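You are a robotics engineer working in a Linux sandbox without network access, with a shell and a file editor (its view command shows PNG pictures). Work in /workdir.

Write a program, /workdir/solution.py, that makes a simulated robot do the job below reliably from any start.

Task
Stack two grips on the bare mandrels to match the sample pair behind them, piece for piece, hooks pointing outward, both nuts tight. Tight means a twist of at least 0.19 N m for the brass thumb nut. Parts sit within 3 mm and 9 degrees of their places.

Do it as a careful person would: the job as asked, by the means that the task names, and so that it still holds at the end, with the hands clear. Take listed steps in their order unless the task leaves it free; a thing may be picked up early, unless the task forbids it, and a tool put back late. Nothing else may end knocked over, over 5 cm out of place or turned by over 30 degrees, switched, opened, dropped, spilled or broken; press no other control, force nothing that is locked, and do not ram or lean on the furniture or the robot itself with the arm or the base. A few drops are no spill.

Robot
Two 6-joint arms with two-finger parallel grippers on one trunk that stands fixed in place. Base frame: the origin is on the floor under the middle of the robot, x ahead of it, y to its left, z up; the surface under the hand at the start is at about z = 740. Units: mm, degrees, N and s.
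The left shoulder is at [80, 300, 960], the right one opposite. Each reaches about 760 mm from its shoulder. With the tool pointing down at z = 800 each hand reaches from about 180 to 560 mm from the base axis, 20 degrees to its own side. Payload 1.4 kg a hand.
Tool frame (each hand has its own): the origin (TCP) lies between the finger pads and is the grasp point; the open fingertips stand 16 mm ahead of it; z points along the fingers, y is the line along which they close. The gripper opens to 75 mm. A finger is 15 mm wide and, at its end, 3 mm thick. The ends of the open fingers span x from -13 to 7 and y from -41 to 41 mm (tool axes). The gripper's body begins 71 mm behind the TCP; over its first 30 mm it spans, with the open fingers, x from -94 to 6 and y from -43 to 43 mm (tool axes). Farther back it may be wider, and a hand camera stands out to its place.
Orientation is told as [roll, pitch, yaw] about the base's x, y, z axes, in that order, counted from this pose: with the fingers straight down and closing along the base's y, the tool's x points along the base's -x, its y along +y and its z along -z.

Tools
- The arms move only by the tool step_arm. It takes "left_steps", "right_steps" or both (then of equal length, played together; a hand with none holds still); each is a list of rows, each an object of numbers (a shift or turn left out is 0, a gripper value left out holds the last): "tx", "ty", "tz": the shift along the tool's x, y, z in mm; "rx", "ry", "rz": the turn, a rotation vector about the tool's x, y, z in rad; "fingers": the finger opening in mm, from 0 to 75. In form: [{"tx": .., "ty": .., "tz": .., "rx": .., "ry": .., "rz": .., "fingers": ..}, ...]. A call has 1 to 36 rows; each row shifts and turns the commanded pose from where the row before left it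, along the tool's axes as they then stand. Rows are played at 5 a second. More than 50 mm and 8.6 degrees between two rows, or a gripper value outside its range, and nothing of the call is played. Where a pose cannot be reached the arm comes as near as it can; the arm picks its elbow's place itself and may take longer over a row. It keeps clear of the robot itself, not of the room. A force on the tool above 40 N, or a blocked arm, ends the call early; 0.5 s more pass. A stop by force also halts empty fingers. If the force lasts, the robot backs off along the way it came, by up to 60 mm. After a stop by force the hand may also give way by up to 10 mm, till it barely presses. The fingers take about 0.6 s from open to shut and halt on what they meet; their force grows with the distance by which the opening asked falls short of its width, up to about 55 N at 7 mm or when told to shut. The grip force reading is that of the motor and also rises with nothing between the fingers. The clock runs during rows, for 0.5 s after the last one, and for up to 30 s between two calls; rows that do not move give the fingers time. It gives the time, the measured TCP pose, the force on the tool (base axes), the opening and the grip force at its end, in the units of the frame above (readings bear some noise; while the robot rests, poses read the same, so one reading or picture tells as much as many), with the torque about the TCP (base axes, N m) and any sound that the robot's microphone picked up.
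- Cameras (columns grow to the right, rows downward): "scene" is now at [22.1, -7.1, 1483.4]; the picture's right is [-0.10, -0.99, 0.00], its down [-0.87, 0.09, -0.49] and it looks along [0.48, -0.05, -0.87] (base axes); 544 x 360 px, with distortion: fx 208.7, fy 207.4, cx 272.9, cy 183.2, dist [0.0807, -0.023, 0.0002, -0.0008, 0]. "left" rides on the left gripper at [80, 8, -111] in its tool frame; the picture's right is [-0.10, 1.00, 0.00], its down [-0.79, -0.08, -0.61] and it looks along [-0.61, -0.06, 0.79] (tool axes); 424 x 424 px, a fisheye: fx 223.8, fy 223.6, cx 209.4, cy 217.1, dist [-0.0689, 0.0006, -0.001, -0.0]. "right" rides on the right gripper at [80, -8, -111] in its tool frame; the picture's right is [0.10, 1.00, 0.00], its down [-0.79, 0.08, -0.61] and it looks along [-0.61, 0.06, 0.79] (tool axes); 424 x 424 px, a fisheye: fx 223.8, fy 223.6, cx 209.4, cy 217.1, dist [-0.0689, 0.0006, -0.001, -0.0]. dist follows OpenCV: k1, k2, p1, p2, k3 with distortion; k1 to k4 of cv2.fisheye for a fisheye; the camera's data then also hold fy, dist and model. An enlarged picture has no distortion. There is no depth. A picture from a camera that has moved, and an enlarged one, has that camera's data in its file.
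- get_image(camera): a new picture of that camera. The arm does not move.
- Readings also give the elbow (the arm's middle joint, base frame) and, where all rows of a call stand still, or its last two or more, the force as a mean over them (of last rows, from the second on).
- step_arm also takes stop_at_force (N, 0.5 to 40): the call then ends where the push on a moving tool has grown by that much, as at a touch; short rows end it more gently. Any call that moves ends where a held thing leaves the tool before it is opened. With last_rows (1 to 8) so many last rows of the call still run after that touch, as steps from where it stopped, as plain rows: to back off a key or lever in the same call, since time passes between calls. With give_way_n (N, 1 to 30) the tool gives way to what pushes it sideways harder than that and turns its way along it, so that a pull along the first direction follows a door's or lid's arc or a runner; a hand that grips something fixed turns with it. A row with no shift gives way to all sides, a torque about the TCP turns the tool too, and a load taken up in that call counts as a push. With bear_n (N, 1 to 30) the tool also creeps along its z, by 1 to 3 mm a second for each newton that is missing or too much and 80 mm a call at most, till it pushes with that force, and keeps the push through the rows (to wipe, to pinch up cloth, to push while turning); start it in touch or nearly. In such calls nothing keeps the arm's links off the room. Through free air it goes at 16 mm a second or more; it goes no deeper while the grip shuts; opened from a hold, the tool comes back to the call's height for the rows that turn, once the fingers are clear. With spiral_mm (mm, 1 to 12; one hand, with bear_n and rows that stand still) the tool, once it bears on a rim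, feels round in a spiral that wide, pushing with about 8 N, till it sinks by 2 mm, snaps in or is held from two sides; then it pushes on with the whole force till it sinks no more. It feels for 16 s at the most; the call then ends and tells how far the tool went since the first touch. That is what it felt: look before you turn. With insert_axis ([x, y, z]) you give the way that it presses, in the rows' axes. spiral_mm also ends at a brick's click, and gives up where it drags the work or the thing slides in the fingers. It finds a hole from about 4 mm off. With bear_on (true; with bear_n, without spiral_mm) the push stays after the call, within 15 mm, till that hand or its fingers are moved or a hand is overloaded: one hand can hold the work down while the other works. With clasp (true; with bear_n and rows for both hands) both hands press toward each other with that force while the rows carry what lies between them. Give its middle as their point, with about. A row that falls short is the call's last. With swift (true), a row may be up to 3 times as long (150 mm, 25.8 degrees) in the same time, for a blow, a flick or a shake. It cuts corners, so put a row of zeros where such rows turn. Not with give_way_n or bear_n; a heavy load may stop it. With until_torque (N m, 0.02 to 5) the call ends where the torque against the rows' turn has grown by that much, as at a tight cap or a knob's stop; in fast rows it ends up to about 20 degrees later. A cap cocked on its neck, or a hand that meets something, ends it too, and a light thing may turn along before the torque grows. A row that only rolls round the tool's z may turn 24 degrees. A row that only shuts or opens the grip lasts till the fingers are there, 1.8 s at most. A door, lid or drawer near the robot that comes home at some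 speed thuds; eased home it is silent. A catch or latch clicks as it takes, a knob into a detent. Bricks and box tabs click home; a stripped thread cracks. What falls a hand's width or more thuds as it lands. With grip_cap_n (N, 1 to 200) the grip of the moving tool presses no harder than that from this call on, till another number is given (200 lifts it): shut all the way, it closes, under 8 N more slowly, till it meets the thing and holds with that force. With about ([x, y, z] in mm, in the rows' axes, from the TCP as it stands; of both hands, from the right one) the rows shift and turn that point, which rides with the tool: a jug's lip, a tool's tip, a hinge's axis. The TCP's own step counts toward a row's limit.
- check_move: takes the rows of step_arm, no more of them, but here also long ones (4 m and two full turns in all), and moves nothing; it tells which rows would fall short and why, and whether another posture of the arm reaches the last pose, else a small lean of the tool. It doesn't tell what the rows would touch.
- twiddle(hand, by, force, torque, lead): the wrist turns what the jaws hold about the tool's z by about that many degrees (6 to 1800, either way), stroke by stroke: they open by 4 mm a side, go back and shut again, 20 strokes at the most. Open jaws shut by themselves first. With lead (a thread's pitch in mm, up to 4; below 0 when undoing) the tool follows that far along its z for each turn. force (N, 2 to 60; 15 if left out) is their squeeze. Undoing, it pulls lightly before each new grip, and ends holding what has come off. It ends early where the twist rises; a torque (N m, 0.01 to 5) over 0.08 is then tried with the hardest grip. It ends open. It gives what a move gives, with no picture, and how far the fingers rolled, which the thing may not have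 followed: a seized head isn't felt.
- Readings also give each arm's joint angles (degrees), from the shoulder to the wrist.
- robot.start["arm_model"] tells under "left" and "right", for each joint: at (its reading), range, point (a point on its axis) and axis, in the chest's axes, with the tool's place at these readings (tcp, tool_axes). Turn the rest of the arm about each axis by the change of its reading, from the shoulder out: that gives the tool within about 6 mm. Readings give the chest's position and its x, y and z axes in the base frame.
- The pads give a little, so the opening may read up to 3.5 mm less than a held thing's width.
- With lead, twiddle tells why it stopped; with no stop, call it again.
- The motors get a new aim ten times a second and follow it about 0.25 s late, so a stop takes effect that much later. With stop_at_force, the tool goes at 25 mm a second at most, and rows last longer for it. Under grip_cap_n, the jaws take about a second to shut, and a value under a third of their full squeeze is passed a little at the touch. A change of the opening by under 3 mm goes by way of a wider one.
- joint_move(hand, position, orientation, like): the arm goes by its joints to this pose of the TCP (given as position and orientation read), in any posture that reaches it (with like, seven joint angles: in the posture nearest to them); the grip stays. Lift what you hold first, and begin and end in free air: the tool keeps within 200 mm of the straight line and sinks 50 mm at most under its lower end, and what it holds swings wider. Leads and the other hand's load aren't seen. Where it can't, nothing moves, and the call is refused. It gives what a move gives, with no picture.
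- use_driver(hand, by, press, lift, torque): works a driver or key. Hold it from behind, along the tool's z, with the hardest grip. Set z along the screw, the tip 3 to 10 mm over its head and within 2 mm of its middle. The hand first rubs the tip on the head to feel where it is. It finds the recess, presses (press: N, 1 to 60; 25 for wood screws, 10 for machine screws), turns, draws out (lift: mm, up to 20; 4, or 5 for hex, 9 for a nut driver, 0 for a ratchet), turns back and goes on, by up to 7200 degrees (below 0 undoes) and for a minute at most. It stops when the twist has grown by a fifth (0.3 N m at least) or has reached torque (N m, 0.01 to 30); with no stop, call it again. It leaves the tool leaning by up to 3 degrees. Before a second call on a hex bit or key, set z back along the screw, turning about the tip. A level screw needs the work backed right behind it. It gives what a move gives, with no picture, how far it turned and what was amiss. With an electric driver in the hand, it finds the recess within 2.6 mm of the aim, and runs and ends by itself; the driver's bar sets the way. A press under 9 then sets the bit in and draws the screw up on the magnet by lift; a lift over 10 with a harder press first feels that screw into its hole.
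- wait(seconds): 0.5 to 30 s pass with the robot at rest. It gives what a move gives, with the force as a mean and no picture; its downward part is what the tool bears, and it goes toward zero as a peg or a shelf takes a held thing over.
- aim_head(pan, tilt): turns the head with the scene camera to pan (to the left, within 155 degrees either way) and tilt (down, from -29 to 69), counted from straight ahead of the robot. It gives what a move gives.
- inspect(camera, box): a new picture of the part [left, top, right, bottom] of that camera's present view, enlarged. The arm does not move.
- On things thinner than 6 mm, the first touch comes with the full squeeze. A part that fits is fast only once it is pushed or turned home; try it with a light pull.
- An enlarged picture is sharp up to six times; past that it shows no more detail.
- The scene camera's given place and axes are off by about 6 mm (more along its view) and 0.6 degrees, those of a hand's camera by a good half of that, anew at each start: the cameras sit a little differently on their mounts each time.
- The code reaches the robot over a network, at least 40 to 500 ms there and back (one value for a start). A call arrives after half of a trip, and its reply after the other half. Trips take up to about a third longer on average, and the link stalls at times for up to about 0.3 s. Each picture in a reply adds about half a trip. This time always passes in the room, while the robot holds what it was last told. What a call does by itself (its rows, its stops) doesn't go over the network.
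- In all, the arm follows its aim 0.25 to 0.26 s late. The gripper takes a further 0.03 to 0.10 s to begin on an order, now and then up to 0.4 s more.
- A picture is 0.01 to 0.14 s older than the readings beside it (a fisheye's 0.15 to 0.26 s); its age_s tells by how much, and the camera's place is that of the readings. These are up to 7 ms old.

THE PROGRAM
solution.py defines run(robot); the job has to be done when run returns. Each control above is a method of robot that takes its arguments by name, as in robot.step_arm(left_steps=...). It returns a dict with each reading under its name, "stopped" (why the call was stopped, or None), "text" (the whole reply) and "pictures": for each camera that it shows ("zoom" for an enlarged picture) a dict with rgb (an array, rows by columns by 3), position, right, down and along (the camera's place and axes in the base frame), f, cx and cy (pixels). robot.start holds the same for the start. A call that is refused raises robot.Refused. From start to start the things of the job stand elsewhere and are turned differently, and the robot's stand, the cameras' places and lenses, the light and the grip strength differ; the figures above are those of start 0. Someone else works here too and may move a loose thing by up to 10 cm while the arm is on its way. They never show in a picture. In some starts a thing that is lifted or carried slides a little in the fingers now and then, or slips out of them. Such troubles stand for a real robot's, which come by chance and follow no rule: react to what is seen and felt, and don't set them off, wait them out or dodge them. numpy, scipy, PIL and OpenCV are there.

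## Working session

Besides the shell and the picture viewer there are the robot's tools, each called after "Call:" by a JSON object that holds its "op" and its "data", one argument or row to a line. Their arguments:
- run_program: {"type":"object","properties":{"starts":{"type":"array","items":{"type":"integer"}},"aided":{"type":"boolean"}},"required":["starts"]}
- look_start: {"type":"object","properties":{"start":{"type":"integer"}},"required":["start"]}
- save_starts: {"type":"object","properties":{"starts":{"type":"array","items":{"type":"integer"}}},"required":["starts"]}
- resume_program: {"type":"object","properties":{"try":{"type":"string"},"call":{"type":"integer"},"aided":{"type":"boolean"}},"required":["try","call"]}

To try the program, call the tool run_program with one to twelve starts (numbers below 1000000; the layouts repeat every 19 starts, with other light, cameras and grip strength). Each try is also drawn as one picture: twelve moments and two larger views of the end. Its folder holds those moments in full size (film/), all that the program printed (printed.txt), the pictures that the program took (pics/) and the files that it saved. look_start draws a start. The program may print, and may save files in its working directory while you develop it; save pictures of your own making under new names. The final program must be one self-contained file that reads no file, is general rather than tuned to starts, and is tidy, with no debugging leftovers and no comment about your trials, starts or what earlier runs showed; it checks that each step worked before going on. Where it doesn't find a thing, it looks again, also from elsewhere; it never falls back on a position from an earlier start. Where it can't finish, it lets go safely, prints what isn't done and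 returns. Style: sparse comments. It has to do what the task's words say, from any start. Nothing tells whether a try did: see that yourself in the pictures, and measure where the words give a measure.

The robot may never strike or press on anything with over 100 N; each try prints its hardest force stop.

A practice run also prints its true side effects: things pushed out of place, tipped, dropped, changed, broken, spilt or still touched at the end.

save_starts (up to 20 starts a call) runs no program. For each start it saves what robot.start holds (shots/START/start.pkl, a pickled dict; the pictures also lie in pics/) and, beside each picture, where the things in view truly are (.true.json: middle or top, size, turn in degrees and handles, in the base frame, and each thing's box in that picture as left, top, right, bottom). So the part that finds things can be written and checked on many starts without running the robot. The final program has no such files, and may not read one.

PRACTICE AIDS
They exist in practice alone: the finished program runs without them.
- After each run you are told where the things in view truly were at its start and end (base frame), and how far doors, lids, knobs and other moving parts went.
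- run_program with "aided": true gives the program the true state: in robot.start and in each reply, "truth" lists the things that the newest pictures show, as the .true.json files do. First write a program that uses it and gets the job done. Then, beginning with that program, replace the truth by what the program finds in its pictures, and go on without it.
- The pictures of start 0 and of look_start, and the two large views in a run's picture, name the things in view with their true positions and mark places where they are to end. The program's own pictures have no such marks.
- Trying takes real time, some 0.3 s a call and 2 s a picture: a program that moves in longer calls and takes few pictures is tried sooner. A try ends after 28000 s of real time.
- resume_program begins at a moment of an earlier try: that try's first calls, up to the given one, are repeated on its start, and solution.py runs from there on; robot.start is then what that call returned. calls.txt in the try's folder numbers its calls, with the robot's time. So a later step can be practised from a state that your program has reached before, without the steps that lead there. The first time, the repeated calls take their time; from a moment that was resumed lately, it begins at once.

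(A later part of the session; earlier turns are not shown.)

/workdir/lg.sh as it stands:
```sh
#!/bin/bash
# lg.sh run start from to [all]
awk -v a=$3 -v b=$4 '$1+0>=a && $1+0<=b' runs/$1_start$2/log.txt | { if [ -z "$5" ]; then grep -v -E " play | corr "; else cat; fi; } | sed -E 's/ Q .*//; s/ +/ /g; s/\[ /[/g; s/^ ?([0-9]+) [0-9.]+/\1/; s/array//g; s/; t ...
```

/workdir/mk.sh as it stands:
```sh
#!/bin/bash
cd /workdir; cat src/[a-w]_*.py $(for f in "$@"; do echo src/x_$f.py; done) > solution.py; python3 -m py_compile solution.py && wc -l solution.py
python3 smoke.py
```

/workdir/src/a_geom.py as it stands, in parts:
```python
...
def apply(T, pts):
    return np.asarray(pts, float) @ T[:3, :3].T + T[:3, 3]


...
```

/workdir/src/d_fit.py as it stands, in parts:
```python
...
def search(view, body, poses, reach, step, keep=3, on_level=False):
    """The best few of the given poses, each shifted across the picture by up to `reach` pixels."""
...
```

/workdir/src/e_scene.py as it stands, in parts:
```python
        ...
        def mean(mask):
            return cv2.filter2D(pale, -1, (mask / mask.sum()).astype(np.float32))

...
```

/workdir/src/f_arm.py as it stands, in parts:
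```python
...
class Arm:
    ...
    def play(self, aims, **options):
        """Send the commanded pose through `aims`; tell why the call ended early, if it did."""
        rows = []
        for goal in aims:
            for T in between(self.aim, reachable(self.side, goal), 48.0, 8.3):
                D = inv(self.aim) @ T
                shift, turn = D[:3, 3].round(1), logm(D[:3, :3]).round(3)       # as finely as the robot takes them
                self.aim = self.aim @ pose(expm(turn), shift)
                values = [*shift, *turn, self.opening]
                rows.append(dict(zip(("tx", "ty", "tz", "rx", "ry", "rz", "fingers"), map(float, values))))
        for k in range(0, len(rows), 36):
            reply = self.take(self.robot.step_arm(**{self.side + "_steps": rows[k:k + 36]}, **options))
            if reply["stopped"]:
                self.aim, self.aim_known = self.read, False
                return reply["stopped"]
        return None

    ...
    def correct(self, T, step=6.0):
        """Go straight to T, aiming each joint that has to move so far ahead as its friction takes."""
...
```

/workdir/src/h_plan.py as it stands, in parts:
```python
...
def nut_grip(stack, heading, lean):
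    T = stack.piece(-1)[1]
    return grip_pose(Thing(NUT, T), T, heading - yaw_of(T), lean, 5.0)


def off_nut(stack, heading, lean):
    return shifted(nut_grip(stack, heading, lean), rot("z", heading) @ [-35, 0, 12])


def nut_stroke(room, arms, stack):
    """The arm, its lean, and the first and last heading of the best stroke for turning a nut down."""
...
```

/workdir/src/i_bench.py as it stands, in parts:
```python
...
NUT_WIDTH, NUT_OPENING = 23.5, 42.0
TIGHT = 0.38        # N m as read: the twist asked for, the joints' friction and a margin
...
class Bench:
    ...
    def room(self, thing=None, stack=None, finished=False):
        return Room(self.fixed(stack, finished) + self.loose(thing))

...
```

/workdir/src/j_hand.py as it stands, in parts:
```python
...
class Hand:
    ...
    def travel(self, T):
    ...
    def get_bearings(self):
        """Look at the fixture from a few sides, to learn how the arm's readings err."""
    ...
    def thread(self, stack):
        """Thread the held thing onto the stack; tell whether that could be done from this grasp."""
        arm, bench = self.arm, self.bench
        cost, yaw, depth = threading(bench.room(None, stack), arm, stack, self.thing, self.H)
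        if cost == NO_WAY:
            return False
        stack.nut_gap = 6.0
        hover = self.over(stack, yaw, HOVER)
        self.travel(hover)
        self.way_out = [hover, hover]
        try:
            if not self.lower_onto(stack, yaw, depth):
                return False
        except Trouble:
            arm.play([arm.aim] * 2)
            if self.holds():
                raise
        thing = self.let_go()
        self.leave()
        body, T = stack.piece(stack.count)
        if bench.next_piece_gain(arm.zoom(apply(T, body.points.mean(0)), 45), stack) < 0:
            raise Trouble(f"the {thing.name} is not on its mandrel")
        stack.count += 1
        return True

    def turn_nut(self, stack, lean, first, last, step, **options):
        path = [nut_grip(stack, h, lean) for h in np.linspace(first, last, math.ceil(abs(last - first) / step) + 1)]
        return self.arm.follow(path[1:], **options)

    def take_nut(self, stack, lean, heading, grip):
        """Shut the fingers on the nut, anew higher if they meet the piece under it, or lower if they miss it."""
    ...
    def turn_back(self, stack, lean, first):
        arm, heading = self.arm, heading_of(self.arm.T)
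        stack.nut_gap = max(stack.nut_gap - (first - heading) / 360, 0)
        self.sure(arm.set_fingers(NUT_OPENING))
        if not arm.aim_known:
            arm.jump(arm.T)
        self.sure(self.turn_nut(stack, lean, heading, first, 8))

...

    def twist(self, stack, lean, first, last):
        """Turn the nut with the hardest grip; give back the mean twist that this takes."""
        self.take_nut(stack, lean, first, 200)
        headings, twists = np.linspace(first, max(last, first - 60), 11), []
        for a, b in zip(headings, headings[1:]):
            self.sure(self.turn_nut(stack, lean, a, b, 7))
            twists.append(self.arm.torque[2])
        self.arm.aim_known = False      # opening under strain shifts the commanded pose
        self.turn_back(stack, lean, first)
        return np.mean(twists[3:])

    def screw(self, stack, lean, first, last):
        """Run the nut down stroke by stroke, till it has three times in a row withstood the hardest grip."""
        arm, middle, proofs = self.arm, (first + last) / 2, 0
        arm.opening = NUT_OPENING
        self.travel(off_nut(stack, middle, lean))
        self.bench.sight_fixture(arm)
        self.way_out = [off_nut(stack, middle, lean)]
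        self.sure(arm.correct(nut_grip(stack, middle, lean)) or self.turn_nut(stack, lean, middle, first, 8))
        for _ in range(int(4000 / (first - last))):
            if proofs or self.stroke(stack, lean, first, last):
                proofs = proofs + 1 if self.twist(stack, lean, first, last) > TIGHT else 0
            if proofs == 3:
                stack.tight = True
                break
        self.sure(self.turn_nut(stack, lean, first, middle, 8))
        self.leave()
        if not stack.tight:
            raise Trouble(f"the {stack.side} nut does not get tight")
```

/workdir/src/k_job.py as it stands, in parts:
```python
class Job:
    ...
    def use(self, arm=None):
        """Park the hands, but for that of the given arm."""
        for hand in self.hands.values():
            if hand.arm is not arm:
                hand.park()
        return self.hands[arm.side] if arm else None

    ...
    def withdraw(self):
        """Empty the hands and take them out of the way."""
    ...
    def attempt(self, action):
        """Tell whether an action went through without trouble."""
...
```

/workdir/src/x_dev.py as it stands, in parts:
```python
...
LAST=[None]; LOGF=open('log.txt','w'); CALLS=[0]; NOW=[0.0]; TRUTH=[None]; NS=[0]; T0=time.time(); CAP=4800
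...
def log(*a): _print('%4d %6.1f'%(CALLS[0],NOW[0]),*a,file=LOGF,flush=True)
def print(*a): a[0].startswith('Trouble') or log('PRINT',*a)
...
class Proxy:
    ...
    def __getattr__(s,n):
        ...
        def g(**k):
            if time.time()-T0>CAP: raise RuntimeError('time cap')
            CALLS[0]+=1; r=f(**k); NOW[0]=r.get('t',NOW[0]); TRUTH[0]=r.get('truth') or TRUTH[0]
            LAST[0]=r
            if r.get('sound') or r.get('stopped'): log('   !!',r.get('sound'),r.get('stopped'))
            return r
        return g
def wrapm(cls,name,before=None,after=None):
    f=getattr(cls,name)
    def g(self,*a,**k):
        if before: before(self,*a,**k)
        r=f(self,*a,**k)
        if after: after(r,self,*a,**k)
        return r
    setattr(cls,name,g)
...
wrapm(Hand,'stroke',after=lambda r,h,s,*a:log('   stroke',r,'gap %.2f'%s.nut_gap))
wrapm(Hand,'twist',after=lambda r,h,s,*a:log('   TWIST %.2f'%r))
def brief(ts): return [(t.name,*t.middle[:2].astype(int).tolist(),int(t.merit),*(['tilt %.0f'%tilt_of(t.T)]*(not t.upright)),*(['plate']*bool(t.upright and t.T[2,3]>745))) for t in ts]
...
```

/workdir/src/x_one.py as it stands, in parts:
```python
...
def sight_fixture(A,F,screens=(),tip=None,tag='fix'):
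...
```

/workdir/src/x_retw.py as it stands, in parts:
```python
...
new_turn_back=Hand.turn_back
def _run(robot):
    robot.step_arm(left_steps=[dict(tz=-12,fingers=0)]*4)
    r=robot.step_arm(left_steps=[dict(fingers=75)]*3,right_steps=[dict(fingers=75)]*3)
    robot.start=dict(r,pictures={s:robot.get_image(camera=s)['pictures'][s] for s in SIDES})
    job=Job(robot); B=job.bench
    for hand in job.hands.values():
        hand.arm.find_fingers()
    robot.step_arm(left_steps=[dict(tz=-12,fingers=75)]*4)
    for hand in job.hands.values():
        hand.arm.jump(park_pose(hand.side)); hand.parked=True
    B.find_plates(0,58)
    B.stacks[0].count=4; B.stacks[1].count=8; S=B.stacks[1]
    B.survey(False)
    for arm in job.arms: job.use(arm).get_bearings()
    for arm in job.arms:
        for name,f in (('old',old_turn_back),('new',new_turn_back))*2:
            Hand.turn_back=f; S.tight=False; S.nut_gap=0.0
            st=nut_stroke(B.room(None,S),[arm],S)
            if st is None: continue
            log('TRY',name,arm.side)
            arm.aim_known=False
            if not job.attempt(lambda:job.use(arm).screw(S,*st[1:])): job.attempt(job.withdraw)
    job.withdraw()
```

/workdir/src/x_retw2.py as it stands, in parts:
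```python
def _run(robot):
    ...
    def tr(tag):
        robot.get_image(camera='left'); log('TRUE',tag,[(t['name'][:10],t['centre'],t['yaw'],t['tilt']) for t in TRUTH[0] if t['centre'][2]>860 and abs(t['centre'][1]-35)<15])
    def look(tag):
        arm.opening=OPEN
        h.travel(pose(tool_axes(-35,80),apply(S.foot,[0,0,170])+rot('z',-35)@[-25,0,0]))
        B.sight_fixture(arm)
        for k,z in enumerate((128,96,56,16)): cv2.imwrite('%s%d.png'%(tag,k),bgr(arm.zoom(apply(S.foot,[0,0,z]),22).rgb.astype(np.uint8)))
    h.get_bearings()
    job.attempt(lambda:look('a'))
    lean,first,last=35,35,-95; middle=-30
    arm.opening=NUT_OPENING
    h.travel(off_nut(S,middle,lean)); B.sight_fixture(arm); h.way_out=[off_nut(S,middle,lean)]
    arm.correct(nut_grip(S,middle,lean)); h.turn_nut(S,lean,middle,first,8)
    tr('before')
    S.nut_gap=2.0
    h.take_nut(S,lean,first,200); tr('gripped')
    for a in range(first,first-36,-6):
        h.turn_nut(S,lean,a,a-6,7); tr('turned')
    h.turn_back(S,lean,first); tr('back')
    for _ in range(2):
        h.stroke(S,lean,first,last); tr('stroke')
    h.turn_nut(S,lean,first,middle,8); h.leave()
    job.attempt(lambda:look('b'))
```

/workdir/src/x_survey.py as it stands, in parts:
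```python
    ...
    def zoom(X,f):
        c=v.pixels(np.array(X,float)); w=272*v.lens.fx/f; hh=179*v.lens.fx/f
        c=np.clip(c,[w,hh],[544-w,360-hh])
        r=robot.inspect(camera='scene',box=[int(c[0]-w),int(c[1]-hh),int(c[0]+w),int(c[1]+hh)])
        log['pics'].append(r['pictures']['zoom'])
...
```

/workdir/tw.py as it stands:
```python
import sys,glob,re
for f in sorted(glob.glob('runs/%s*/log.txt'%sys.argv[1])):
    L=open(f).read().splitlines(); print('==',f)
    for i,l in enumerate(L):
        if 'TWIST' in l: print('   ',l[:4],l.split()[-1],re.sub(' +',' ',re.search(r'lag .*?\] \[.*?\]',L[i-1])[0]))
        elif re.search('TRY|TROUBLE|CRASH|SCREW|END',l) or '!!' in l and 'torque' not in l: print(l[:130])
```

View /tmp/ab.png

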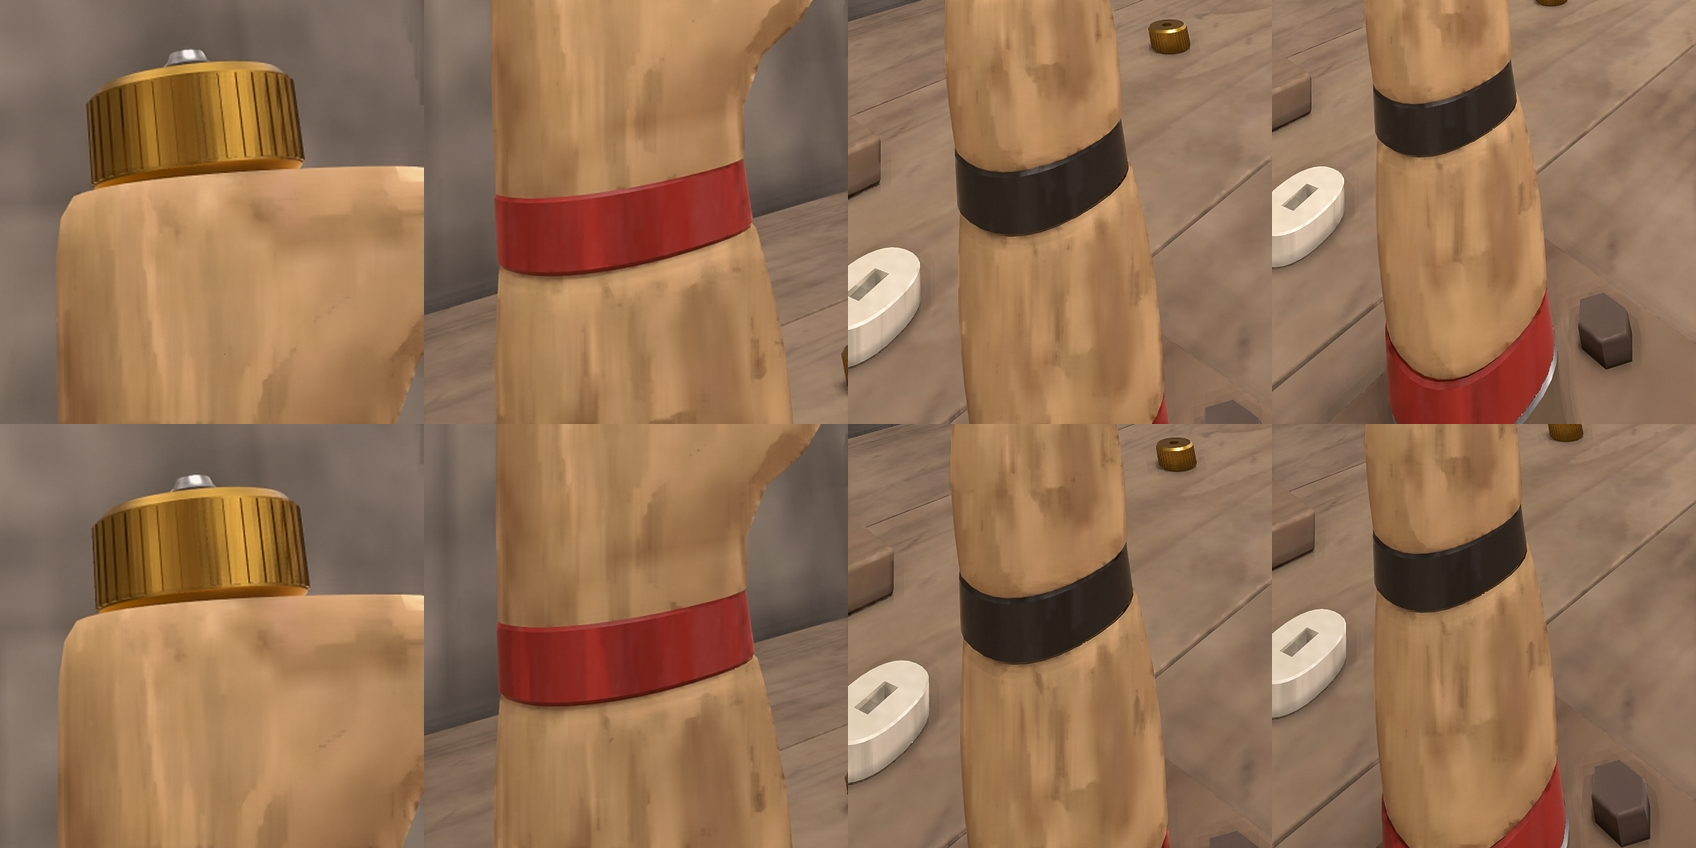

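```bash
cd /workdir && export OMP_NUM_THREADS=1 && grep -h '!!' runs/0*/log.txt | grep -v '!! None' | cut -c13-100 | sort | uniq -c | sort -rn | head -5; grep -n "def grip_pose" -A14 src/*.py | cut -d- -f3- ; python3 - <<'E'
s=open('src/x_retw2.py').read()
s=s[:s.index("    job.attempt(lambda:look('a'))")]+'''    lean,first,last=35,35,-95; middle=-30
    arm.opening=NUT_OPENING
    h.travel(off_nut(S,middle,lean)); B.sight_fixture(arm); h.way_out=[off_nut(S,middle,lean)]
    arm.correct(nut_grip(S,middle,lean)); h.turn_nut(S,lean,middle,first,8)
    keys=set(LAST[0])
    wrapm(Arm,'take',after=lambda r,*a:[log('KEY',k,r[k]) for k in set(r)-keys if 'mean' not in k])
    for k,gap in enumerate((0,-1.5,-3,-4.5,-6,-8,1,1)):
        S.nut_gap=gap
        h.take_nut(S,lean,first,200); tr('gripped %s'%gap)
        cv2.imwrite('g%d.png'%k,bgr(arm.zoom(apply(S.foot,[0,0,132]),26).rgb.astype(np.uint8)))
        for a in range(first,first-18,-6):
            h.turn_nut(S,lean,a,a-6,7)
        tr('turned')
        h.turn_back(S,lean,first)
'''
open('src/x_retw3.py','w').write(s)
E
./mk.sh run dev go retw3
```

```text
src/h_plan.py:18:def grip_pose(thing, T, angle, lean, low, along=0.0):
    """The hand astride a thing that lies at T, its fingertips `low` above the thing's underside."""
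    turn = rot("z", yaw_of(T) + angle)
    points = apply(T, thing.body.points) @ turn
    pad = PAD @ tool_axes(0, lean).T
    tip = pad[:, 2].argmin()
    level = pad[tip, 2] + np.clip(np.ptp(points[:, 2]) - low - 1, 3, 8)
    section = np.mean([np.interp(level, edge[:, 2], edge[:, 0]) for edge in (pad[tip::-1], pad[tip:])])
    p = [points[:, 0].mean() + along - section, (points[:, 1].min() + points[:, 1].max()) / 2,
         points[:, 2].min() + low - pad[tip, 2]]
    return pose(turn @ tool_axes(0, lean), turn @ p)


def span(thing, H):
    """A thing's width between the fingers."""
2453 solution.py
undefined: set()
unknown attrs: set()
smoke ok
   0    0.0 /tmp/smoke
```

Call:
{"op": "resume_program", "data": {
  "try": "040_start92",
  "call": 550,
  "aided": true
}}

```text
start 92: the program ran to its end; ended at 1184 s after 120 calls; force stops 0; side effects: none; picture: runs/048_start92/film.png
truly, at the start (base frame, mm): brass ferrule middle [542.0, 451.0, 748.0], turned -128.0 degrees; black horn ring middle [417.0, 194.0, 744.0], turned 139.0 degrees; white bone ring middle [618.0, 24.0, 744.0], turned 108.0 degrees; dark grip block middle [388.0, -39.0, 760.0], turned 38.0 degrees; white bone ring middle [602.0, -265.0, 744.0], turned 146.0 degrees; black horn ring middle [400.0, 285.0, 744.0], turned -35.0 degrees; dark hooked pommel middle [376.0, 553.0, 756.0], turned 178.0 degrees; brass end ring middle [493.0, -148.0, 744.0], turned -161.0 degrees; steel ferrule middle [413.0, 106.0, 748.0], turned 108.0 degrees; red resin ring middle [512.0, -68.0, 744.0], turned -101.0 degrees; pale grip block middle [334.0, 355.0, 754.0], turned 143.0 degrees; black horn ring middle [346.0, 104.0, 744.0], turned 44.0 degrees; pale grip block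 middle [546.0, 283.0, 754.0], turned -173.0 degrees; red resin ring middle [307.0, -91.0, 744.0], turned -39.0 degrees; pale hooked pommel middle [489.0, 360.0, 756.0], turned -89.0 degrees; brass thumb nut middle [382.0, -282.0, 746.0], turned -97.0 degrees
truly, at the end (base frame, mm): brass ferrule middle [495.0, 160.0, 764.0], turned 90.0 degrees; black horn ring middle [417.0, 194.0, 744.0], turned 139.0 degrees; white bone ring middle [618.0, 24.0, 744.0], turned 108.0 degrees; dark grip block middle [495.0, 160.0, 808.0], turned -89.0 degrees; white bone ring middle [495.0, 160.0, 784.0], turned -90.0 degrees; black horn ring middle [495.0, 160.0, 776.0], turned -90.0 degrees; dark hooked pommel middle [376.0, 553.0, 756.0], turned 178.0 degrees; brass end ring middle [493.0, -148.0, 744.0], turned -161.0 degrees; steel ferrule middle [495.0, 40.0, 764.0], turned 90.0 degrees; red resin ring middle [495.0, 40.0, 776.0], turned -89.0 degrees; pale grip block middle [495.0, 40.0, 830.0], turned 88.0 degrees; black horn ring middle [495.0, 40.0, 812.0], turned 91.0 degrees; pale grip block middle [495.0, 40.0, 794.0], turned 90.0 degrees; red resin ring middle [495.0, 40.0, 848.0], turned -93.0 degrees; pale hooked pommel middle [494.0, 28.0, 868.0], turned -94.0 degrees; brass thumb nut middle [495.0, 40.0, 890.0], turned 116.0 degrees
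```

```bash
cd /workdir && cp old/final_v2.py solution.py; W=140 ./lg.sh 048 92 23 120 all | grep -v corr | sed -E "s/\('pale hooke', //; s/\('brass thum', \[495.0, 40.0, 890.0\]/NUT/; s/play l . T \[[0-9. ]* (9[0-9.]*|8[0-9.]*) ?\]/z \1/" ; python3 - <<'E'
import cv2,numpy as np,glob
ps=sorted(glob.glob('/workdir/runs/048_start92/g[0-9].png'))
im=[cv2.resize(cv2.imread(p)[::-1,::-1],(360,360)) for p in ps]
cv2.imwrite('/tmp/ab.png',np.vstack([np.hstack(im[i:i+4]) for i in range(0,len(im),4)]))
E
```

```text
23 z 907.7 lag [-0.1 1.1 1.8] [-0.3 -0.1 0. ] F [1.2 -0.7 0.1] Mz -0.05 w 42.0
24 z 907.9 lag [0.1 -0.5 2. ] [-0.3 -0.3 0. ] F [0.9 -0.1 1.8] Mz 0.00 w 23.9
25 TRUE gripped 0 [[495.0, 27.0, 868.0], -92.0, 0), NUT, 171.0, 0)]
27 z 907.7 lag [1.4 1. 1.9] [-0.3 -1. 1.7] F [-5. 4.6 0.6] Mz 0.11 w 23.8
28 z 907.8 lag [2.8 0.6 2.1] [-0.3 -1.1 2. ] F [2.3 -2.8 2.2] Mz 0.41 w 23.4
29 z 907.8 lag [2.1 0.4 2. ] [-0.7 -1.3 3. ] F [2.4 -5.2 3.3] Mz 0.69 w 23.4
30 TRUE turned [[495.0, 27.0, 868.0], -92.0, 0), NUT, 171.0, 0)]
31 z 906.5 lag [0.2 0. 0.7] [0.1 -0.4 0.7] F [1. -1.2 0.1] Mz 0.08 w 42.5
32 z 907.5 lag [-1. -0.1 1.6] [0. 0.2 -0.2] F [-7.2 7.1 -1.7] Mz -0.05 w 42.5
33 z 904.7 lag [-0.3 -0.8 1.7] [-0.1 -0.1 -0.2] F [3.9 -2. 1.3] Mz -0.03 w 42.5
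34 z 904.3 lag [-0.1 -0.4 1.3] [-0.1 0. -0.2] F [-0.3 -0.3 -0.4] Mz 0.08 w 23.6
35 TRUE gripped -1.5 [[495.0, 27.0, 868.0], -92.0, 0), NUT, 171.0, 0)]
37 z 903.9 lag [1.1 -0.8 -0.4] [-0.2 -0.9 1.2] F [-4. 3.8 0.2] Mz 0.12 w 23.4
38 z 904.6 lag [1.3 -0.3 0.3] [-0.2 -0.8 1.6] F [7.6 -8. 2.5] Mz 0.37 w 23.4
39 z 904.3 lag [2.5 0.7 0.1] [-0.7 -1.3 2.8] F [6.1 -7.9 1.3] Mz 0.69 w 23.4
40 TRUE turned [[495.0, 27.0, 868.0], -92.0, 0), NUT, 171.0, 0)]
41 KEY left hand out of reach, approached as far as the arm can row 1 (row 1: the arm can't take that pose from this posture; short by 0.0 m
41 z 903.7 lag [2.2 0.1 -0.4] [-0.5 -1.3 2.9] F [-0.7 0.5 -0.1] Mz 0.01 w 42.4
42 z 907.1 lag [-0.4 0.6 1.3] [-0.7 -1.1 2.6] F [-8.6 8.6 -2.4] Mz -0.06 w 42.4
43 z 901.3 lag [1.1 0.8 3.3] [-0.7 -1.7 2.9] F [1.5 -1.2 1.4] Mz -0.04 w 42.4
44 z 901.2 lag [1.7 0.5 1.6] [-0.8 -1.9 2.9] F [0.7 -0.4 0.2] Mz 0.01 w 42.4
45 z 901. lag [2.4 -0.5 1.8] [-0.8 -1.9 2.8] F [7.7 -6.8 1.4] Mz -0.04 w 42.4
46 z 901.3 lag [1.7 0.4 -3.1] [-0.5 -1.2 2.8] F [0.4 -0.9 -2.3] Mz -0.04 w 42.4
47 z 904.1 lag [3.4 2. -0.2] [0. -2. 3.2] F [2.3 -2.2 1.8] Mz 0.21 w 23.9
48 TRUE gripped -3 [[495.0, 27.0, 868.0], -92.0, 0), NUT, 171.0, 0)]
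50 z 903.3 lag [4.1 2.8 0.5] [-0.6 -2. 3.9] F [-2.8 1.7 0.7] Mz 0.07 w 23.9
51 z 903.7 lag [4.1 1.5 1. ] [-0.7 -2.2 3.5] F [6.2 -5.6 1. ] Mz 0.13 w 23.9
52 z 903.8 lag [3.4 -0.8 1.1] [-0.8 -2.3 3.8] F [10.5 -5.8 -0.5] Mz 0.20 w 23.9
53 TRUE turned [[495.0, 27.0, 867.0], -92.0, 0), ('brass thum', [495.0, 40.0, 889.0], 156.0, 0)]
54 z 903.7 lag [4.3 -0.1 1. ] [-0.7 -2.3 3.9] F [1.8 0. 0.6] Mz -0.02 w 42.1
55 z 906.6 lag [-1.5 1.5 0.9] [-0.6 -1.4 2.6] F [-7.9 8.8 -2.6] Mz -0.09 w 42.1
56 z 901.5 lag [0.1 1. 3.9] [-0.6 -1.8 2.9] F [0.2 -0.9 0.9] Mz 0.02 w 42.1
57 z 900.2 lag [-0.2 1.9 2.5] [-0.5 -1.5 3. ] F [-4.5 4.7 -1.2] Mz 0.01 w 42.1
58 z 901.4 lag [-1. 1.8 -5.3] [-0.2 -0.9 2.9] F [-1.8 2. -0.9] Mz 0.01 w 42.1
59 z 901.3 lag [0.2 -1.7 1.3] [-1. -2. 2.6] F [2.5 -2.5 1. ] Mz 0.06 w 42.1
60 z 903.7 lag [0.3 -0.5 3.7] [-0.5 -2.1 2.9] F [2.3 -1.8 0.3] Mz -0.05 w 23.4
61 TRUE gripped -4.5 [[495.0, 27.0, 867.0], -92.0, 0), ('brass thum', [495.0, 40.0, 889.0], 156.0, 0)]
63 z 903.5 lag [1.3 -0.3 2.3] [-0.5 -1.8 2.9] F [4.5 -4.4 2.7] Mz 0.02 w 23.4
64 z 903.5 lag [1.4 -0.5 2.3] [-0.6 -2. 2.8] F [5.2 -5.4 2.7] Mz 0.05 w 23.4
65 z 903.5 lag [0.8 -1.4 2.3] [-0.5 -2.2 3.1] F [7. -8.7 2. ] Mz 0.14 w 23.4
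66 TRUE turned [[495.0, 27.0, 867.0], -92.0, 0), ('brass thum', [495.0, 40.0, 889.0], 139.0, 0)]
67 z 903.7 lag [1.5 -1. 2.5] [-0.7 -2. 3.2] F [0.4 0.1 0.1] Mz 0.01 w 42.4
68 z 906.7 lag [0.1 1.1 0.9] [-0.8 -1.3 2.6] F [-5.4 5.3 -1.9] Mz -0.02 w 42.4
69 z 897.2 lag [3.4 -0.1 4.1] [-1.1 -2.4 3. ] F [-6.7 5.5 -1.1] Mz 0.04 w 42.4
70 z 898.6 lag [4.3 1.1 2.8] [-1.2 -2.5 3.1] F [2.5 -2.2 -0.2] Mz 0.05 w 42.4
71 z 898.3 lag [3.8 1. 2.5] [-1.1 -2.5 3.3] F [-2.5 2. -0.5] Mz 0.01 w 42.4
72 z 898.2 lag [3.6 0.1 2.4] [-1.1 -2.4 2.9] F [1.4 -1.1 -0.4] Mz 0.00 w 42.4
73 z 903.7 lag [7.6 3.3 8. ] [-0.3 -3.6 3.7] F [0.4 -0.1 1.1] Mz 0.11 w 23.4
74 TRUE gripped -6 [[494.0, 27.0, 868.0], -95.0, 0), NUT, 141.0, 0)]
76 z 904.3 lag [6.5 2.8 4.6] [-1. -3.6 5.7] F [5.1 -4.7 2.5] Mz 0.53 w 23.1
77 z 904.2 lag [7.3 1.9 4.5] [-1.3 -3.8 6.2] F [2.4 -4.2 1.6] Mz 0.51 w 23.0
78 z 904.3 lag [8.8 1.4 4.6] [-1. -4.3 5.8] F [4.3 -5. 0.9] Mz 0.57 w 22.9
79 TRUE turned [[494.0, 27.0, 868.0], -95.0, 0), NUT, 141.0, 0)]
80 z 901.7 lag [4.3 0.8 2. ] [-0.8 -2.5 3.9] F [0.7 -1.4 0.5] Mz 0.06 w 41.9
81 z 906.7 lag [0.2 2.2 0.9] [-0.7 -1.3 2.6] F [-5.4 5.8 -1.6] Mz -0.06 w 41.9
82 z 897.3 lag [4. 0.4 7. ] [-1.2 -2.8 3.2] F [6.7 -6. 2.2] Mz 0.00 w 41.9
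83 z 896.9 lag [3.5 -0.1 3.1] [-1. -2.4 3.1] F [-7. 7. -2.7] Mz -0.03 w 41.9
84 z 900.8 lag [-0.4 1.6 -2.6] [-0.2 -1. 2.7] F [8.3 -7.3 1.5] Mz 0.00 w 41.9
85 z 899.3 lag [0. 0.2 2.5] [-0.6 -1.5 2.7] F [-7.7 7.9 -1.9] Mz -0.01 w 41.9
86 z 903.9 lag [2.7 4.1 7.2] [0.2 -2.8 3.4] F [-2.5 1.4 0. ] Mz 0.08 w 23.4
87 TRUE gripped -8 [[494.0, 27.0, 868.0], -95.0, 0), NUT, 141.0, 0)]
89 z 904.3 lag [5. 2. 6.6] [-1.2 -3.6 5.3] F [4.7 -6.3 3.2] Mz 0.63 w 23.7
90 z 903.7 lag [5.5 1.2 6. ] [-1.2 -3.1 5.1] F [5.1 -2.9 -3.4] Mz 0.24 w 23.7
91 z 904.1 lag [5.8 0.3 6.4] [-1.4 -3.7 5.8] F [4.8 -7.4 4.9] Mz 0.64 w 23.3
92 TRUE turned [[494.0, 27.0, 868.0], -95.0, 0), NUT, 133.0, 0)]
93 z 903.2 lag [4.1 0.5 5.5] [-0.7 -2.5 4. ] F [-1.4 1.6 -0.2] Mz 0.10 w 42.6
94 z 906.7 lag [-0. 0.7 0.9] [-0.9 -1.5 2.7] F [-5.4 5. -2.1] Mz -0.08 w 42.6
95 z 905.1 lag [1. 0.2 2.2] [-0.6 -1.7 2.9] F [-3.7 2.9 0.5] Mz 0.04 w 42.6
96 z 906.5 lag [-0.4 -0.4 -1.9] [-0.4 -1.1 2.8] F [8.3 -8. 1.8] Mz 0.01 w 42.6
97 z 907. lag [-1. -0. 2.6] [-0.6 -1.4 2.8] F [-1.6 2.1 -0.6] Mz -0.03 w 42.6
98 z 902.8 lag [0.2 -0.6 1.1] [-0.8 -1.4 2.8] F [-1.5 1.7 -0.8] Mz 0.00 w 42.6
99 z 903.8 lag [0.8 0.8 2.1] [-0.5 -1.5 3. ] F [-2.8 2. -0.2] Mz 0.07 w 23.7
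100 TRUE gripped 1 [[494.0, 27.0, 867.0], -94.0, 0), ('brass thum', [495.0, 40.0, 889.0], 133.0, 0)]
102 z 903.5 lag [1.7 0.8 -3.4] [-0.6 -1.2 3. ] F [-1.7 2.1 -0.6] Mz 0.13 w 23.7
103 z 903.9 lag [2.2 0.8 -2.8] [-0.7 -1.3 3.3] F [8.2 -7.5 0.8] Mz 0.18 w 23.7
104 z 903.4 lag [1.4 -0.5 -3.3] [-0.6 -1.4 3.1] F [5.6 -5.1 0.6] Mz 0.13 w 23.7
105 TRUE turned [[494.0, 28.0, 867.0], -94.0, 0), ('brass thum', [495.0, 40.0, 889.0], 116.0, 0)]
106 z 903.9 lag [1.7 -1. -2.8] [-0.6 -1.5 3. ] F [1.1 -0.8 -0.5] Mz 0.05 w 41.4
107 z 908.1 lag [0.2 0.2 1.4] [-0.6 -1.2 2.6] F [3.5 -2.4 0.5] Mz -0.05 w 41.4
108 z 906.4 lag [-0.2 -0.3 -0. ] [-0.4 -1.3 2.7] F [-3.3 2.8 -1.1] Mz -0.01 w 41.4
109 z 907.3 lag [0.7 0.6 0.7] [-0.4 -1.4 2.7] F [7.9 -6.4 1.4] Mz 0.06 w 41.4
110 z 906.6 lag [0.9 1.5 0.1] [-0.5 -1.4 2.9] F [-1.7 2.4 -0.7] Mz -0.02 w 41.4
111 z 906.8 lag [-0.2 0.4 2.1] [-0.4 -1.4 2.7] F [-2.9 3. -1.4] Mz 0.01 w 41.4
112 z 906.7 lag [0.4 -1. 2. ] [-0.7 -1.7 2.7] F [2.3 -1.9 2.4] Mz 0.12 w 23.4
113 TRUE gripped 1 [[494.0, 28.0, 868.0], -94.0, 0), NUT, 116.0, 0)]
115 z 906.3 lag [1.3 0.9 -0.4] [-1.2 -2.2 5.2] F [-5.5 1.6 -1.6] Mz 0.66 w 23.6
116 z 906.1 lag [0.7 0.1 -0.5] [-1.3 -2. 5.7] F [-2.6 -0.4 0.2] Mz 0.71 w 23.8
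117 z 906.3 lag [-0.6 -0.3 -0.4] [-1.2 -1.5 5.1] F [3. -4.4 0.8] Mz 0.56 w 23.8
118 TRUE turned [[494.0, 28.0, 868.0], -94.0, 0), NUT, 116.0, 0)]
119 z 905.3 lag [-0.6 0.2 -1.4] [-0.4 -1.4 3.3] F [1.1 -1.7 0. ] Mz 0.10 w 41.5
120 z 908.2 lag [0.2 1.8 1.5] [-0.8 -1.1 2.8] F [-5. 5.4 -2.1] Mz -0.07 w 41.5
120 END real 419 [(4, False), (8, False)]
```

View /tmp/ab.png

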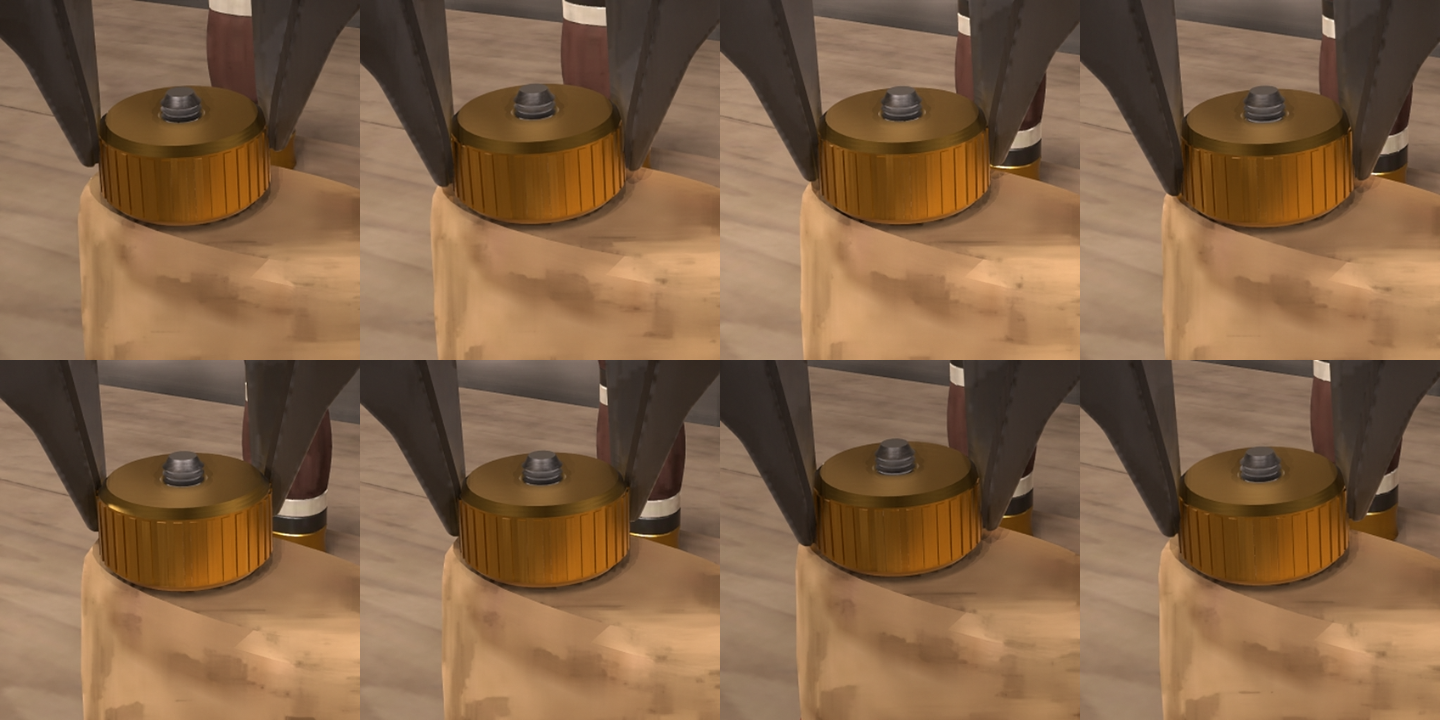

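```bash
cd /workdir && grep KEY runs/048_start92/log.txt | cut -c1-420; export OMP_NUM_THREADS=1; cat > twstat.py <<'E'
import glob,re,sys,numpy as np,collections
np.set_printoptions(precision=2,suppress=True,linewidth=200)
rows=[]
for f in sorted(g for a in sys.argv[1:] for g in glob.glob('runs/%s*/log.txt'%a)):
    L=[l for l in open(f).read().splitlines() if ' corr ' not in l]; cfg=None; cur=None
    for i,l in enumerate(L):
        if 'SCREW' in l: cfg=l[12:].split(None,1)[1]; cur=None
        if 'STEP' in l: cfg=None
        if not cfg: continue
        m=re.search(r'play . (\d+) T \[(.*?)\].*Mz (\S+) w (\S+)',l)
        if not m: continue
        n,z,mz,w=int(m[1]),float(m[2].split()[2]),float(m[3]),float(m[4])
        if w<30 and n==1:
            if cur is None: cur=dict(f=f.split('/')[1],c=l[:4],cfg=cfg,z=z,m=[],w=[])
            else: cur['m'].append(mz); cur['w'].append(w)
        else:
            if cur and len(cur['m'])>=2: rows.append(cur)
            cur=None
print(len(rows))
by=collections.defaultdict(lambda:[0,0])
for r in rows:
    r['off']=next((k for k,w in enumerate(r['w']) if w<15),None)
    m=np.array(r['m'][:r['off']]); r['M']=m
    r['tight']=r['off'] is not None or m[3:].mean()>.38
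    if r['tight']:
        k=r['cfg'].split(',')[0]; by[k][0]+=1; by[k][1]+=r['off'] is not None
    if r['off'] is not None: print('OFF',r['f'],r['c'],r['cfg'],r['z'],r['off'],m)
print(sorted(by.items()))
free=[r for r in rows if not r['tight']]
print('free',len(free))
for r in sorted(free,key=lambda r:-r['M'][2:6].mean())[:12]: print(r['f'],r['c'],r['cfg'],r['z'],'%.2f %.2f'%(r['M'][2:6].mean(),r['M'][3:].mean()),r['M'])
t=[r for r in rows if r['tight'] and r['off'] is None]
print('tight',len(t),np.percentile([r['M'][2:6].mean() for r in t],[0,2,5,10,50]),np.percentile([r['M'][3:].mean() for r in t],[0,2,5,10,50]))
print(np.mean([r['M'][:6] for r in t],0), np.percentile([r['z'] for r in t],[5,50,95]))
E
python3 twstat.py 03 045
```

```text
  41 1106.5 KEY left hand out of reach, approached as far as the arm can row 1 (row 1: the arm can't take that pose from this posture; short by 0.0 mm and 3.0 degrees)
246
OFF 032_start52 1123 right right (35, 90, -30) 906.5 8 [0.33 0.77 0.62 0.44 0.57 0.48 0.37 0.4 ]
OFF 033_start61  929 right right (35, 100, -30) 906.6 8 [0.4  0.32 0.57 0.67 0.56 0.33 0.71 0.24]
OFF 034_start62  969 left left (30, 35, -95) 907.9 8 [ 0.36  0.56  0.64  0.93  0.56  0.57  0.37 -0.02]
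OFF 034_start63  990 left left (35, 25, -90) 906.0 9 [0.56 0.51 0.49 0.89 0.76 0.49 0.47 0.31 0.58]
OFF 034_start68  861 right right (25, 100, -40) 908.0 8 [0.65 0.48 0.5  0.7  0.43 0.47 0.25 0.41]
OFF 039_start82 1033 right left (35, 95, -20) 909.9 8 [0.27 0.51 0.85 0.66 0.4  0.59 0.3  0.42]
OFF 039_start82 1070 right left (35, 95, -20) 910.7 3 [0.41 0.32 0.65]
OFF 045_start92  318 right right (35, 90, -15) 903.1 9 [0.62 0.65 0.71 0.57 0.57 0.66 0.81 0.57 0.78]
OFF 045_start92  378 right right (35, 90, -15) 908.1 5 [0.3  0.37 0.72 0.54 0.76]
OFF 045_start92  399 right right (35, 90, -15) 908.1 7 [0.33 0.51 0.58 0.48 0.77 0.36 0.38]
OFF 045_start92  437 right right (35, 90, -15) 908.0 5 [0.41 0.55 0.68 0.41 0.64]
[('left left (15', [5, 0]), ('left left (20', [8, 0]), ('left left (25', [24, 0]), ('left left (30', [35, 1]), ('left left (35', [22, 1]), ('left right (15', [3, 0]), ('left right (30', [3, 0]), ('left right (35', [17, 0]), ('right left (35', [8, 2]), ('right right (20', [20, 0]), ('right right (25', [33, 1]), ('right right (30', [23, 0]), ('right right (35', [33, 6])]
free 12
035_start71  622 left left (30, 50, -95) 903.9 0.44 0.30 [0.2  0.68 0.54 0.37 0.41 0.44 0.27 0.18 0.25 0.16]
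033_start56  828 left left (35, 30, -95) 904.1 0.25 0.22 [0.16 0.57 0.14 0.25 0.32 0.28 0.16 0.18 0.17 0.17]
031_start49  465 right right (25, 100, -40) 905.1 0.22 0.18 [0.   0.1  0.18 0.22 0.35 0.12 0.18 0.13 0.11 0.17]
031_start48  479 left left (25, 50, -95) 904.8 0.18 0.22 [-0.02  0.12  0.15  0.12  0.26  0.2   0.17  0.21  0.34  0.21]
033_start61  965 right right (35, 100, -30) 901.3 0.17 0.17 [0.1  0.16 0.17 0.16 0.17 0.2  0.12 0.18 0.2  0.15]
031_start47  477 right right (20, 95, -40) 906.0 0.15 0.16 [0.03 0.23 0.16 0.23 0.12 0.11 0.09 0.13 0.2  0.23]
032_start52  658 left left (30, 50, -95) 903.8 0.15 0.14 [0.05 0.2  0.15 0.2  0.1  0.15 0.15 0.11 0.14 0.12]
045_start92   48 left right (35, 35, -95) 904.1 0.15 0.11 [0.2  0.1  0.16 0.15 0.12 0.17 0.1  0.13 0.03 0.08]
034_start63  972 left left (35, 25, -90) 903.0 0.14 0.14 [0.28 0.25 0.15 0.15 0.2  0.06 0.17 0.15 0.1  0.14]
031_start46  468 left left (25, 40, -100) 904.6 0.13 0.12 [0.02 0.13 0.12 0.19 0.13 0.09 0.08 0.11 0.15 0.1 ]
033_start56  864 left left (35, 30, -95) 903.4 0.11 0.14 [0.06 0.08 0.11 0.12 0.12 0.11 0.09 0.17 0.17 0.17]
034_start62  988 left left (30, 35, -95) 904.3 0.11 0.10 [0.28 0.37 0.17 0.08 0.11 0.07 0.12 0.12 0.09 0.12]
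tight 223 [0.33 0.37 0.45 0.47 0.58] [0.41 0.47 0.5  0.52 0.6 ]
[0.48 0.55 0.55 0.56 0.58 0.59] [904.21 906.1  908.1 ]
```

```bash
cd /workdir && export OMP_NUM_THREADS=1 && python3 - <<'E'
def sub(p,a,b):
    s=open(p).read(); assert s.count(a)==1,(p,a); open(p,'w').write(s.replace(a,b))
p='src/j_hand.py'
s=open(p).read()
a=s[s.index("    def twist(self"):s.index("    def screw(self")]
sub(p,a,'''    def withstands(self, stack, lean, first):
        """Turn the nut with the hardest grip; tell whether that takes the twist of a tight one."""
        self.take_nut(stack, lean, first, 200)
        headings, twists = range(first, first - 36, -6), []
        for heading in headings:
            if self.turn_nut(stack, lean, heading, heading - 6, 7):
                break
            twists.append(self.arm.torque[2])
        self.turn_back(stack, lean, first)
        return len(twists) == len(headings) and np.mean(twists[1:]) > TIGHT

''')
sub(p,"self.twist(stack, lean, first, last) > TIGHT else 0","self.withstands(stack, lean, first) else 0")
sub(p,"is not on its mandrel","is not seen on its mandrel")
sub('src/f_arm.py','''            if reply["stopped"]:
''','''            self.aim_known &= "out of reach" not in reply["text"]
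            if reply["stopped"]:
''')
sub('src/x_dev.py',"wrapm(Hand,'twist',after=lambda r,h,s,*a:log('   TWIST %.2f'%r))","wrapm(Hand,'withstands',after=lambda r,h,s,*a:log('   TWIST',r))")
sub('src/x_dev.py',"            LAST[0]=r\n","""            LAST[0]=r
            for key in r:
                if key not in ('t','text','pictures','stopped','truth') and not key.startswith(('left_','right_','chest','head')) and 'joints allow' not in key: log('   KEY',key,str(r[key])[:150])
""")
s=open('src/x_retw.py').read()
s=s[s.index("def _run"):s.index("    B.survey")]+'''    arm=job.arms[1]; job.use(arm).get_bearings()
    for _ in range(4):
        S.tight=False; S.nut_gap=0.0
        st=nut_stroke(B.room(None,S),[arm],S)
        log('TRY',arm.side)
        if not job.attempt(lambda:job.use(arm).screw(S,*st[1:])): job.attempt(job.withdraw)
    job.withdraw()
'''
open('src/x_retw.py','w').write('\n'+s)
E
./mk.sh run dev go retw
```

```text
2442 solution.py
undefined: set()
unknown attrs: set()
smoke ok
-88.0, 118.0], [0.0, 0.0], [2.0, 175.0], [-88.0, 88.0], [2.
   3    0.0    KEY arm_model {'left': {'at': [-0.19, 5.1, 0.0, 87.82, 86.38, 89.65, -0.12], 'range': [[-148.0, 173.0], [-88.0, 118.0], [0.0, 0.0], [2.0, 175.0], [-88.0, 88.0], [2.
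   4    0.0    KEY arm_model {'left': {'at': [-0.19, 5.1, 0.0, 87.82, 86.38, 89.65, -0.12], 'range': [[-148.0, 173.0], [-88.0, 118.0], [0.0, 0.0], [2.0, 175.0], [-88.0, 88.0], [2.
   5    0.0    KEY arm_model {'left': {'at': [-0.19, 5.1, 0.0, 87.82, 86.38, 89.65, -0.12], 'range': [[-148.0, 173.0], [-88.0, 118.0], [0.0, 0.0], [2.0, 175.0], [-88.0, 88.0], [2.
```

Call:
{"op": "resume_program", "data": {
  "try": "040_start92",
  "call": 550,
  "aided": true
}}

```text
start 92: the program ran to its end; ended at 1323 s after 200 calls; force stops 0; side effects: none; picture: runs/049_start92/film.png
truly, at the start (base frame, mm): brass ferrule middle [542.0, 451.0, 748.0], turned -128.0 degrees; black horn ring middle [417.0, 194.0, 744.0], turned 139.0 degrees; white bone ring middle [618.0, 24.0, 744.0], turned 108.0 degrees; dark grip block middle [388.0, -39.0, 760.0], turned 38.0 degrees; white bone ring middle [602.0, -265.0, 744.0], turned 146.0 degrees; black horn ring middle [400.0, 285.0, 744.0], turned -35.0 degrees; dark hooked pommel middle [376.0, 553.0, 756.0], turned 178.0 degrees; brass end ring middle [493.0, -148.0, 744.0], turned -161.0 degrees; steel ferrule middle [413.0, 106.0, 748.0], turned 108.0 degrees; red resin ring middle [512.0, -68.0, 744.0], turned -101.0 degrees; pale grip block middle [334.0, 355.0, 754.0], turned 143.0 degrees; black horn ring middle [346.0, 104.0, 744.0], turned 44.0 degrees; pale grip block middle [546.0, 283.0, 754.0], turned -173.0 degrees; red resin ring middle [307.0, -91.0, 744.0], turned -39.0 degrees; pale hooked pommel middle [489.0, 360.0, 756.0], turned -89.0 degrees; brass thumb nut middle [382.0, -282.0, 746.0], turned -97.0 degrees
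truly, at the end (base frame, mm): brass ferrule middle [495.0, 160.0, 764.0], turned 90.0 degrees; black horn ring middle [417.0, 194.0, 744.0], turned 139.0 degrees; white bone ring middle [618.0, 24.0, 744.0], turned 108.0 degrees; dark grip block middle [495.0, 160.0, 808.0], turned -89.0 degrees; white bone ring middle [495.0, 160.0, 784.0], turned -90.0 degrees; black horn ring middle [495.0, 160.0, 776.0], turned -90.0 degrees; dark hooked pommel middle [376.0, 553.0, 756.0], turned 178.0 degrees; brass end ring middle [493.0, -148.0, 744.0], turned -161.0 degrees; steel ferrule middle [495.0, 40.0, 764.0], turned 90.0 degrees; red resin ring middle [495.0, 40.0, 776.0], turned -89.0 degrees; pale grip block middle [495.0, 40.0, 830.0], turned 87.0 degrees; black horn ring middle [495.0, 40.0, 812.0], turned 90.0 degrees; pale grip block middle [495.0, 40.0, 794.0], turned 90.0 degrees; red resin ring middle [495.0, 40.0, 848.0], turned -92.0 degrees; pale hooked pommel middle [495.0, 27.0, 868.0], turned -92.0 degrees; brass thumb nut middle [495.0, 40.0, 890.0], turned 136.0 degrees
```

```bash
cd /workdir && export OMP_NUM_THREADS=1 && python3 tw.py 049; grep KEY runs/049_start92/log.txt | cut -c1-190; ./mk.sh run dev go | head -4
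```

```text
== runs/049_start92/log.txt
  20 1084.4 TRY right
  20 1084.4 SCREW right right (35, 90, -15)
      40 False lag [-0.5 0.3 2.3] [ 0.1 -0.5 -0.1]
      56 True lag [-1.1 0.1 1.8] [-0.1 -0.4 0.1]
      65 True lag [0. 1.1 1.9] [-0.1 -0.3 -0.2]
      74 True lag [-0. 0.8 3.2] [-0.1 -0.2 -0.2]
  76 1158.0 TRY right
  76 1158.0 SCREW right right (35, 90, -15)
      94 True lag [-0.7 1.4 2.4] [ 0.2 -0.4 -0.3]
     106 True lag [-0.8 1.1 0.7] [-0. -0.1 0.1]
     115 True lag [-0.5 0.6 2. ] [-0.2 -0.3 -0.2]
 117 1210.1 TRY right
 117 1210.1 SCREW right right (35, 90, -15)
     136 True lag [-0.4 0.8 2.5] [ 0. -0.4 0. ]
     146 True lag [0.2 1.1 2.4] [-0.1 -0.3 -0.4]
     156 True lag [-1. 2. 1.3] [-0.3 -0.2 -0.1]
 158 1262.8 TRY right
 158 1262.8 SCREW right right (35, 90, -15)
     177 True lag [-1. 0.8 1.4] [ 0.2 -0.3 0.1]
     186 True lag [-1.1 0.6 1. ] [-0.2 -0.4 -0.1]
     195 True lag [-0.5 0.1 2.6] [-0.3 -0.2 -0.2]
 200 1322.8 END real 686 [(4, False), (8, True)]
   3 1051.7    KEY taken 
   4 1051.7    KEY taken 
   5 1051.7    KEY 2.09 times; it has an f, cx and cy of its own 
   6 1051.7    KEY 2.06 times; it has an f, cx and cy of its own 
  11 1060.1    KEY taken 
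  12 1060.1    KEY 5.49 times; it has an f, cx and cy of its own 
  13 1060.1    KEY 6.01 times; it has an f, cx and cy of its own 
  16 1069.5    KEY taken 
  18 1075.9    KEY taken 
  20 1084.4    KEY taken 
  22 1089.1    KEY taken 
  27 1098.3    KEY stopped in row 3 (right hand) the torque grew by the amount asked; the commanded pose is now the measured one
  44 1118.8    KEY stopped in row 3 (right hand) the torque grew by the amount asked; the commanded pose is now the measured one
  78 1159.0    KEY taken 
  82 1167.7    KEY stopped in row 3 (right hand) the torque grew by the amount asked; the commanded pose is now the measured one
 119 1211.1    KEY taken 
 123 1220.0    KEY stopped in row 3 (right hand) the torque grew by the amount asked; the commanded pose is now the measured one
 160 1263.9    KEY taken 
 165 1273.5    KEY stopped in row 3 (right hand) the torque grew by the amount asked; the commanded pose is now the measured one
2422 solution.py
undefined: set()
unknown attrs: set()
smoke ok
```

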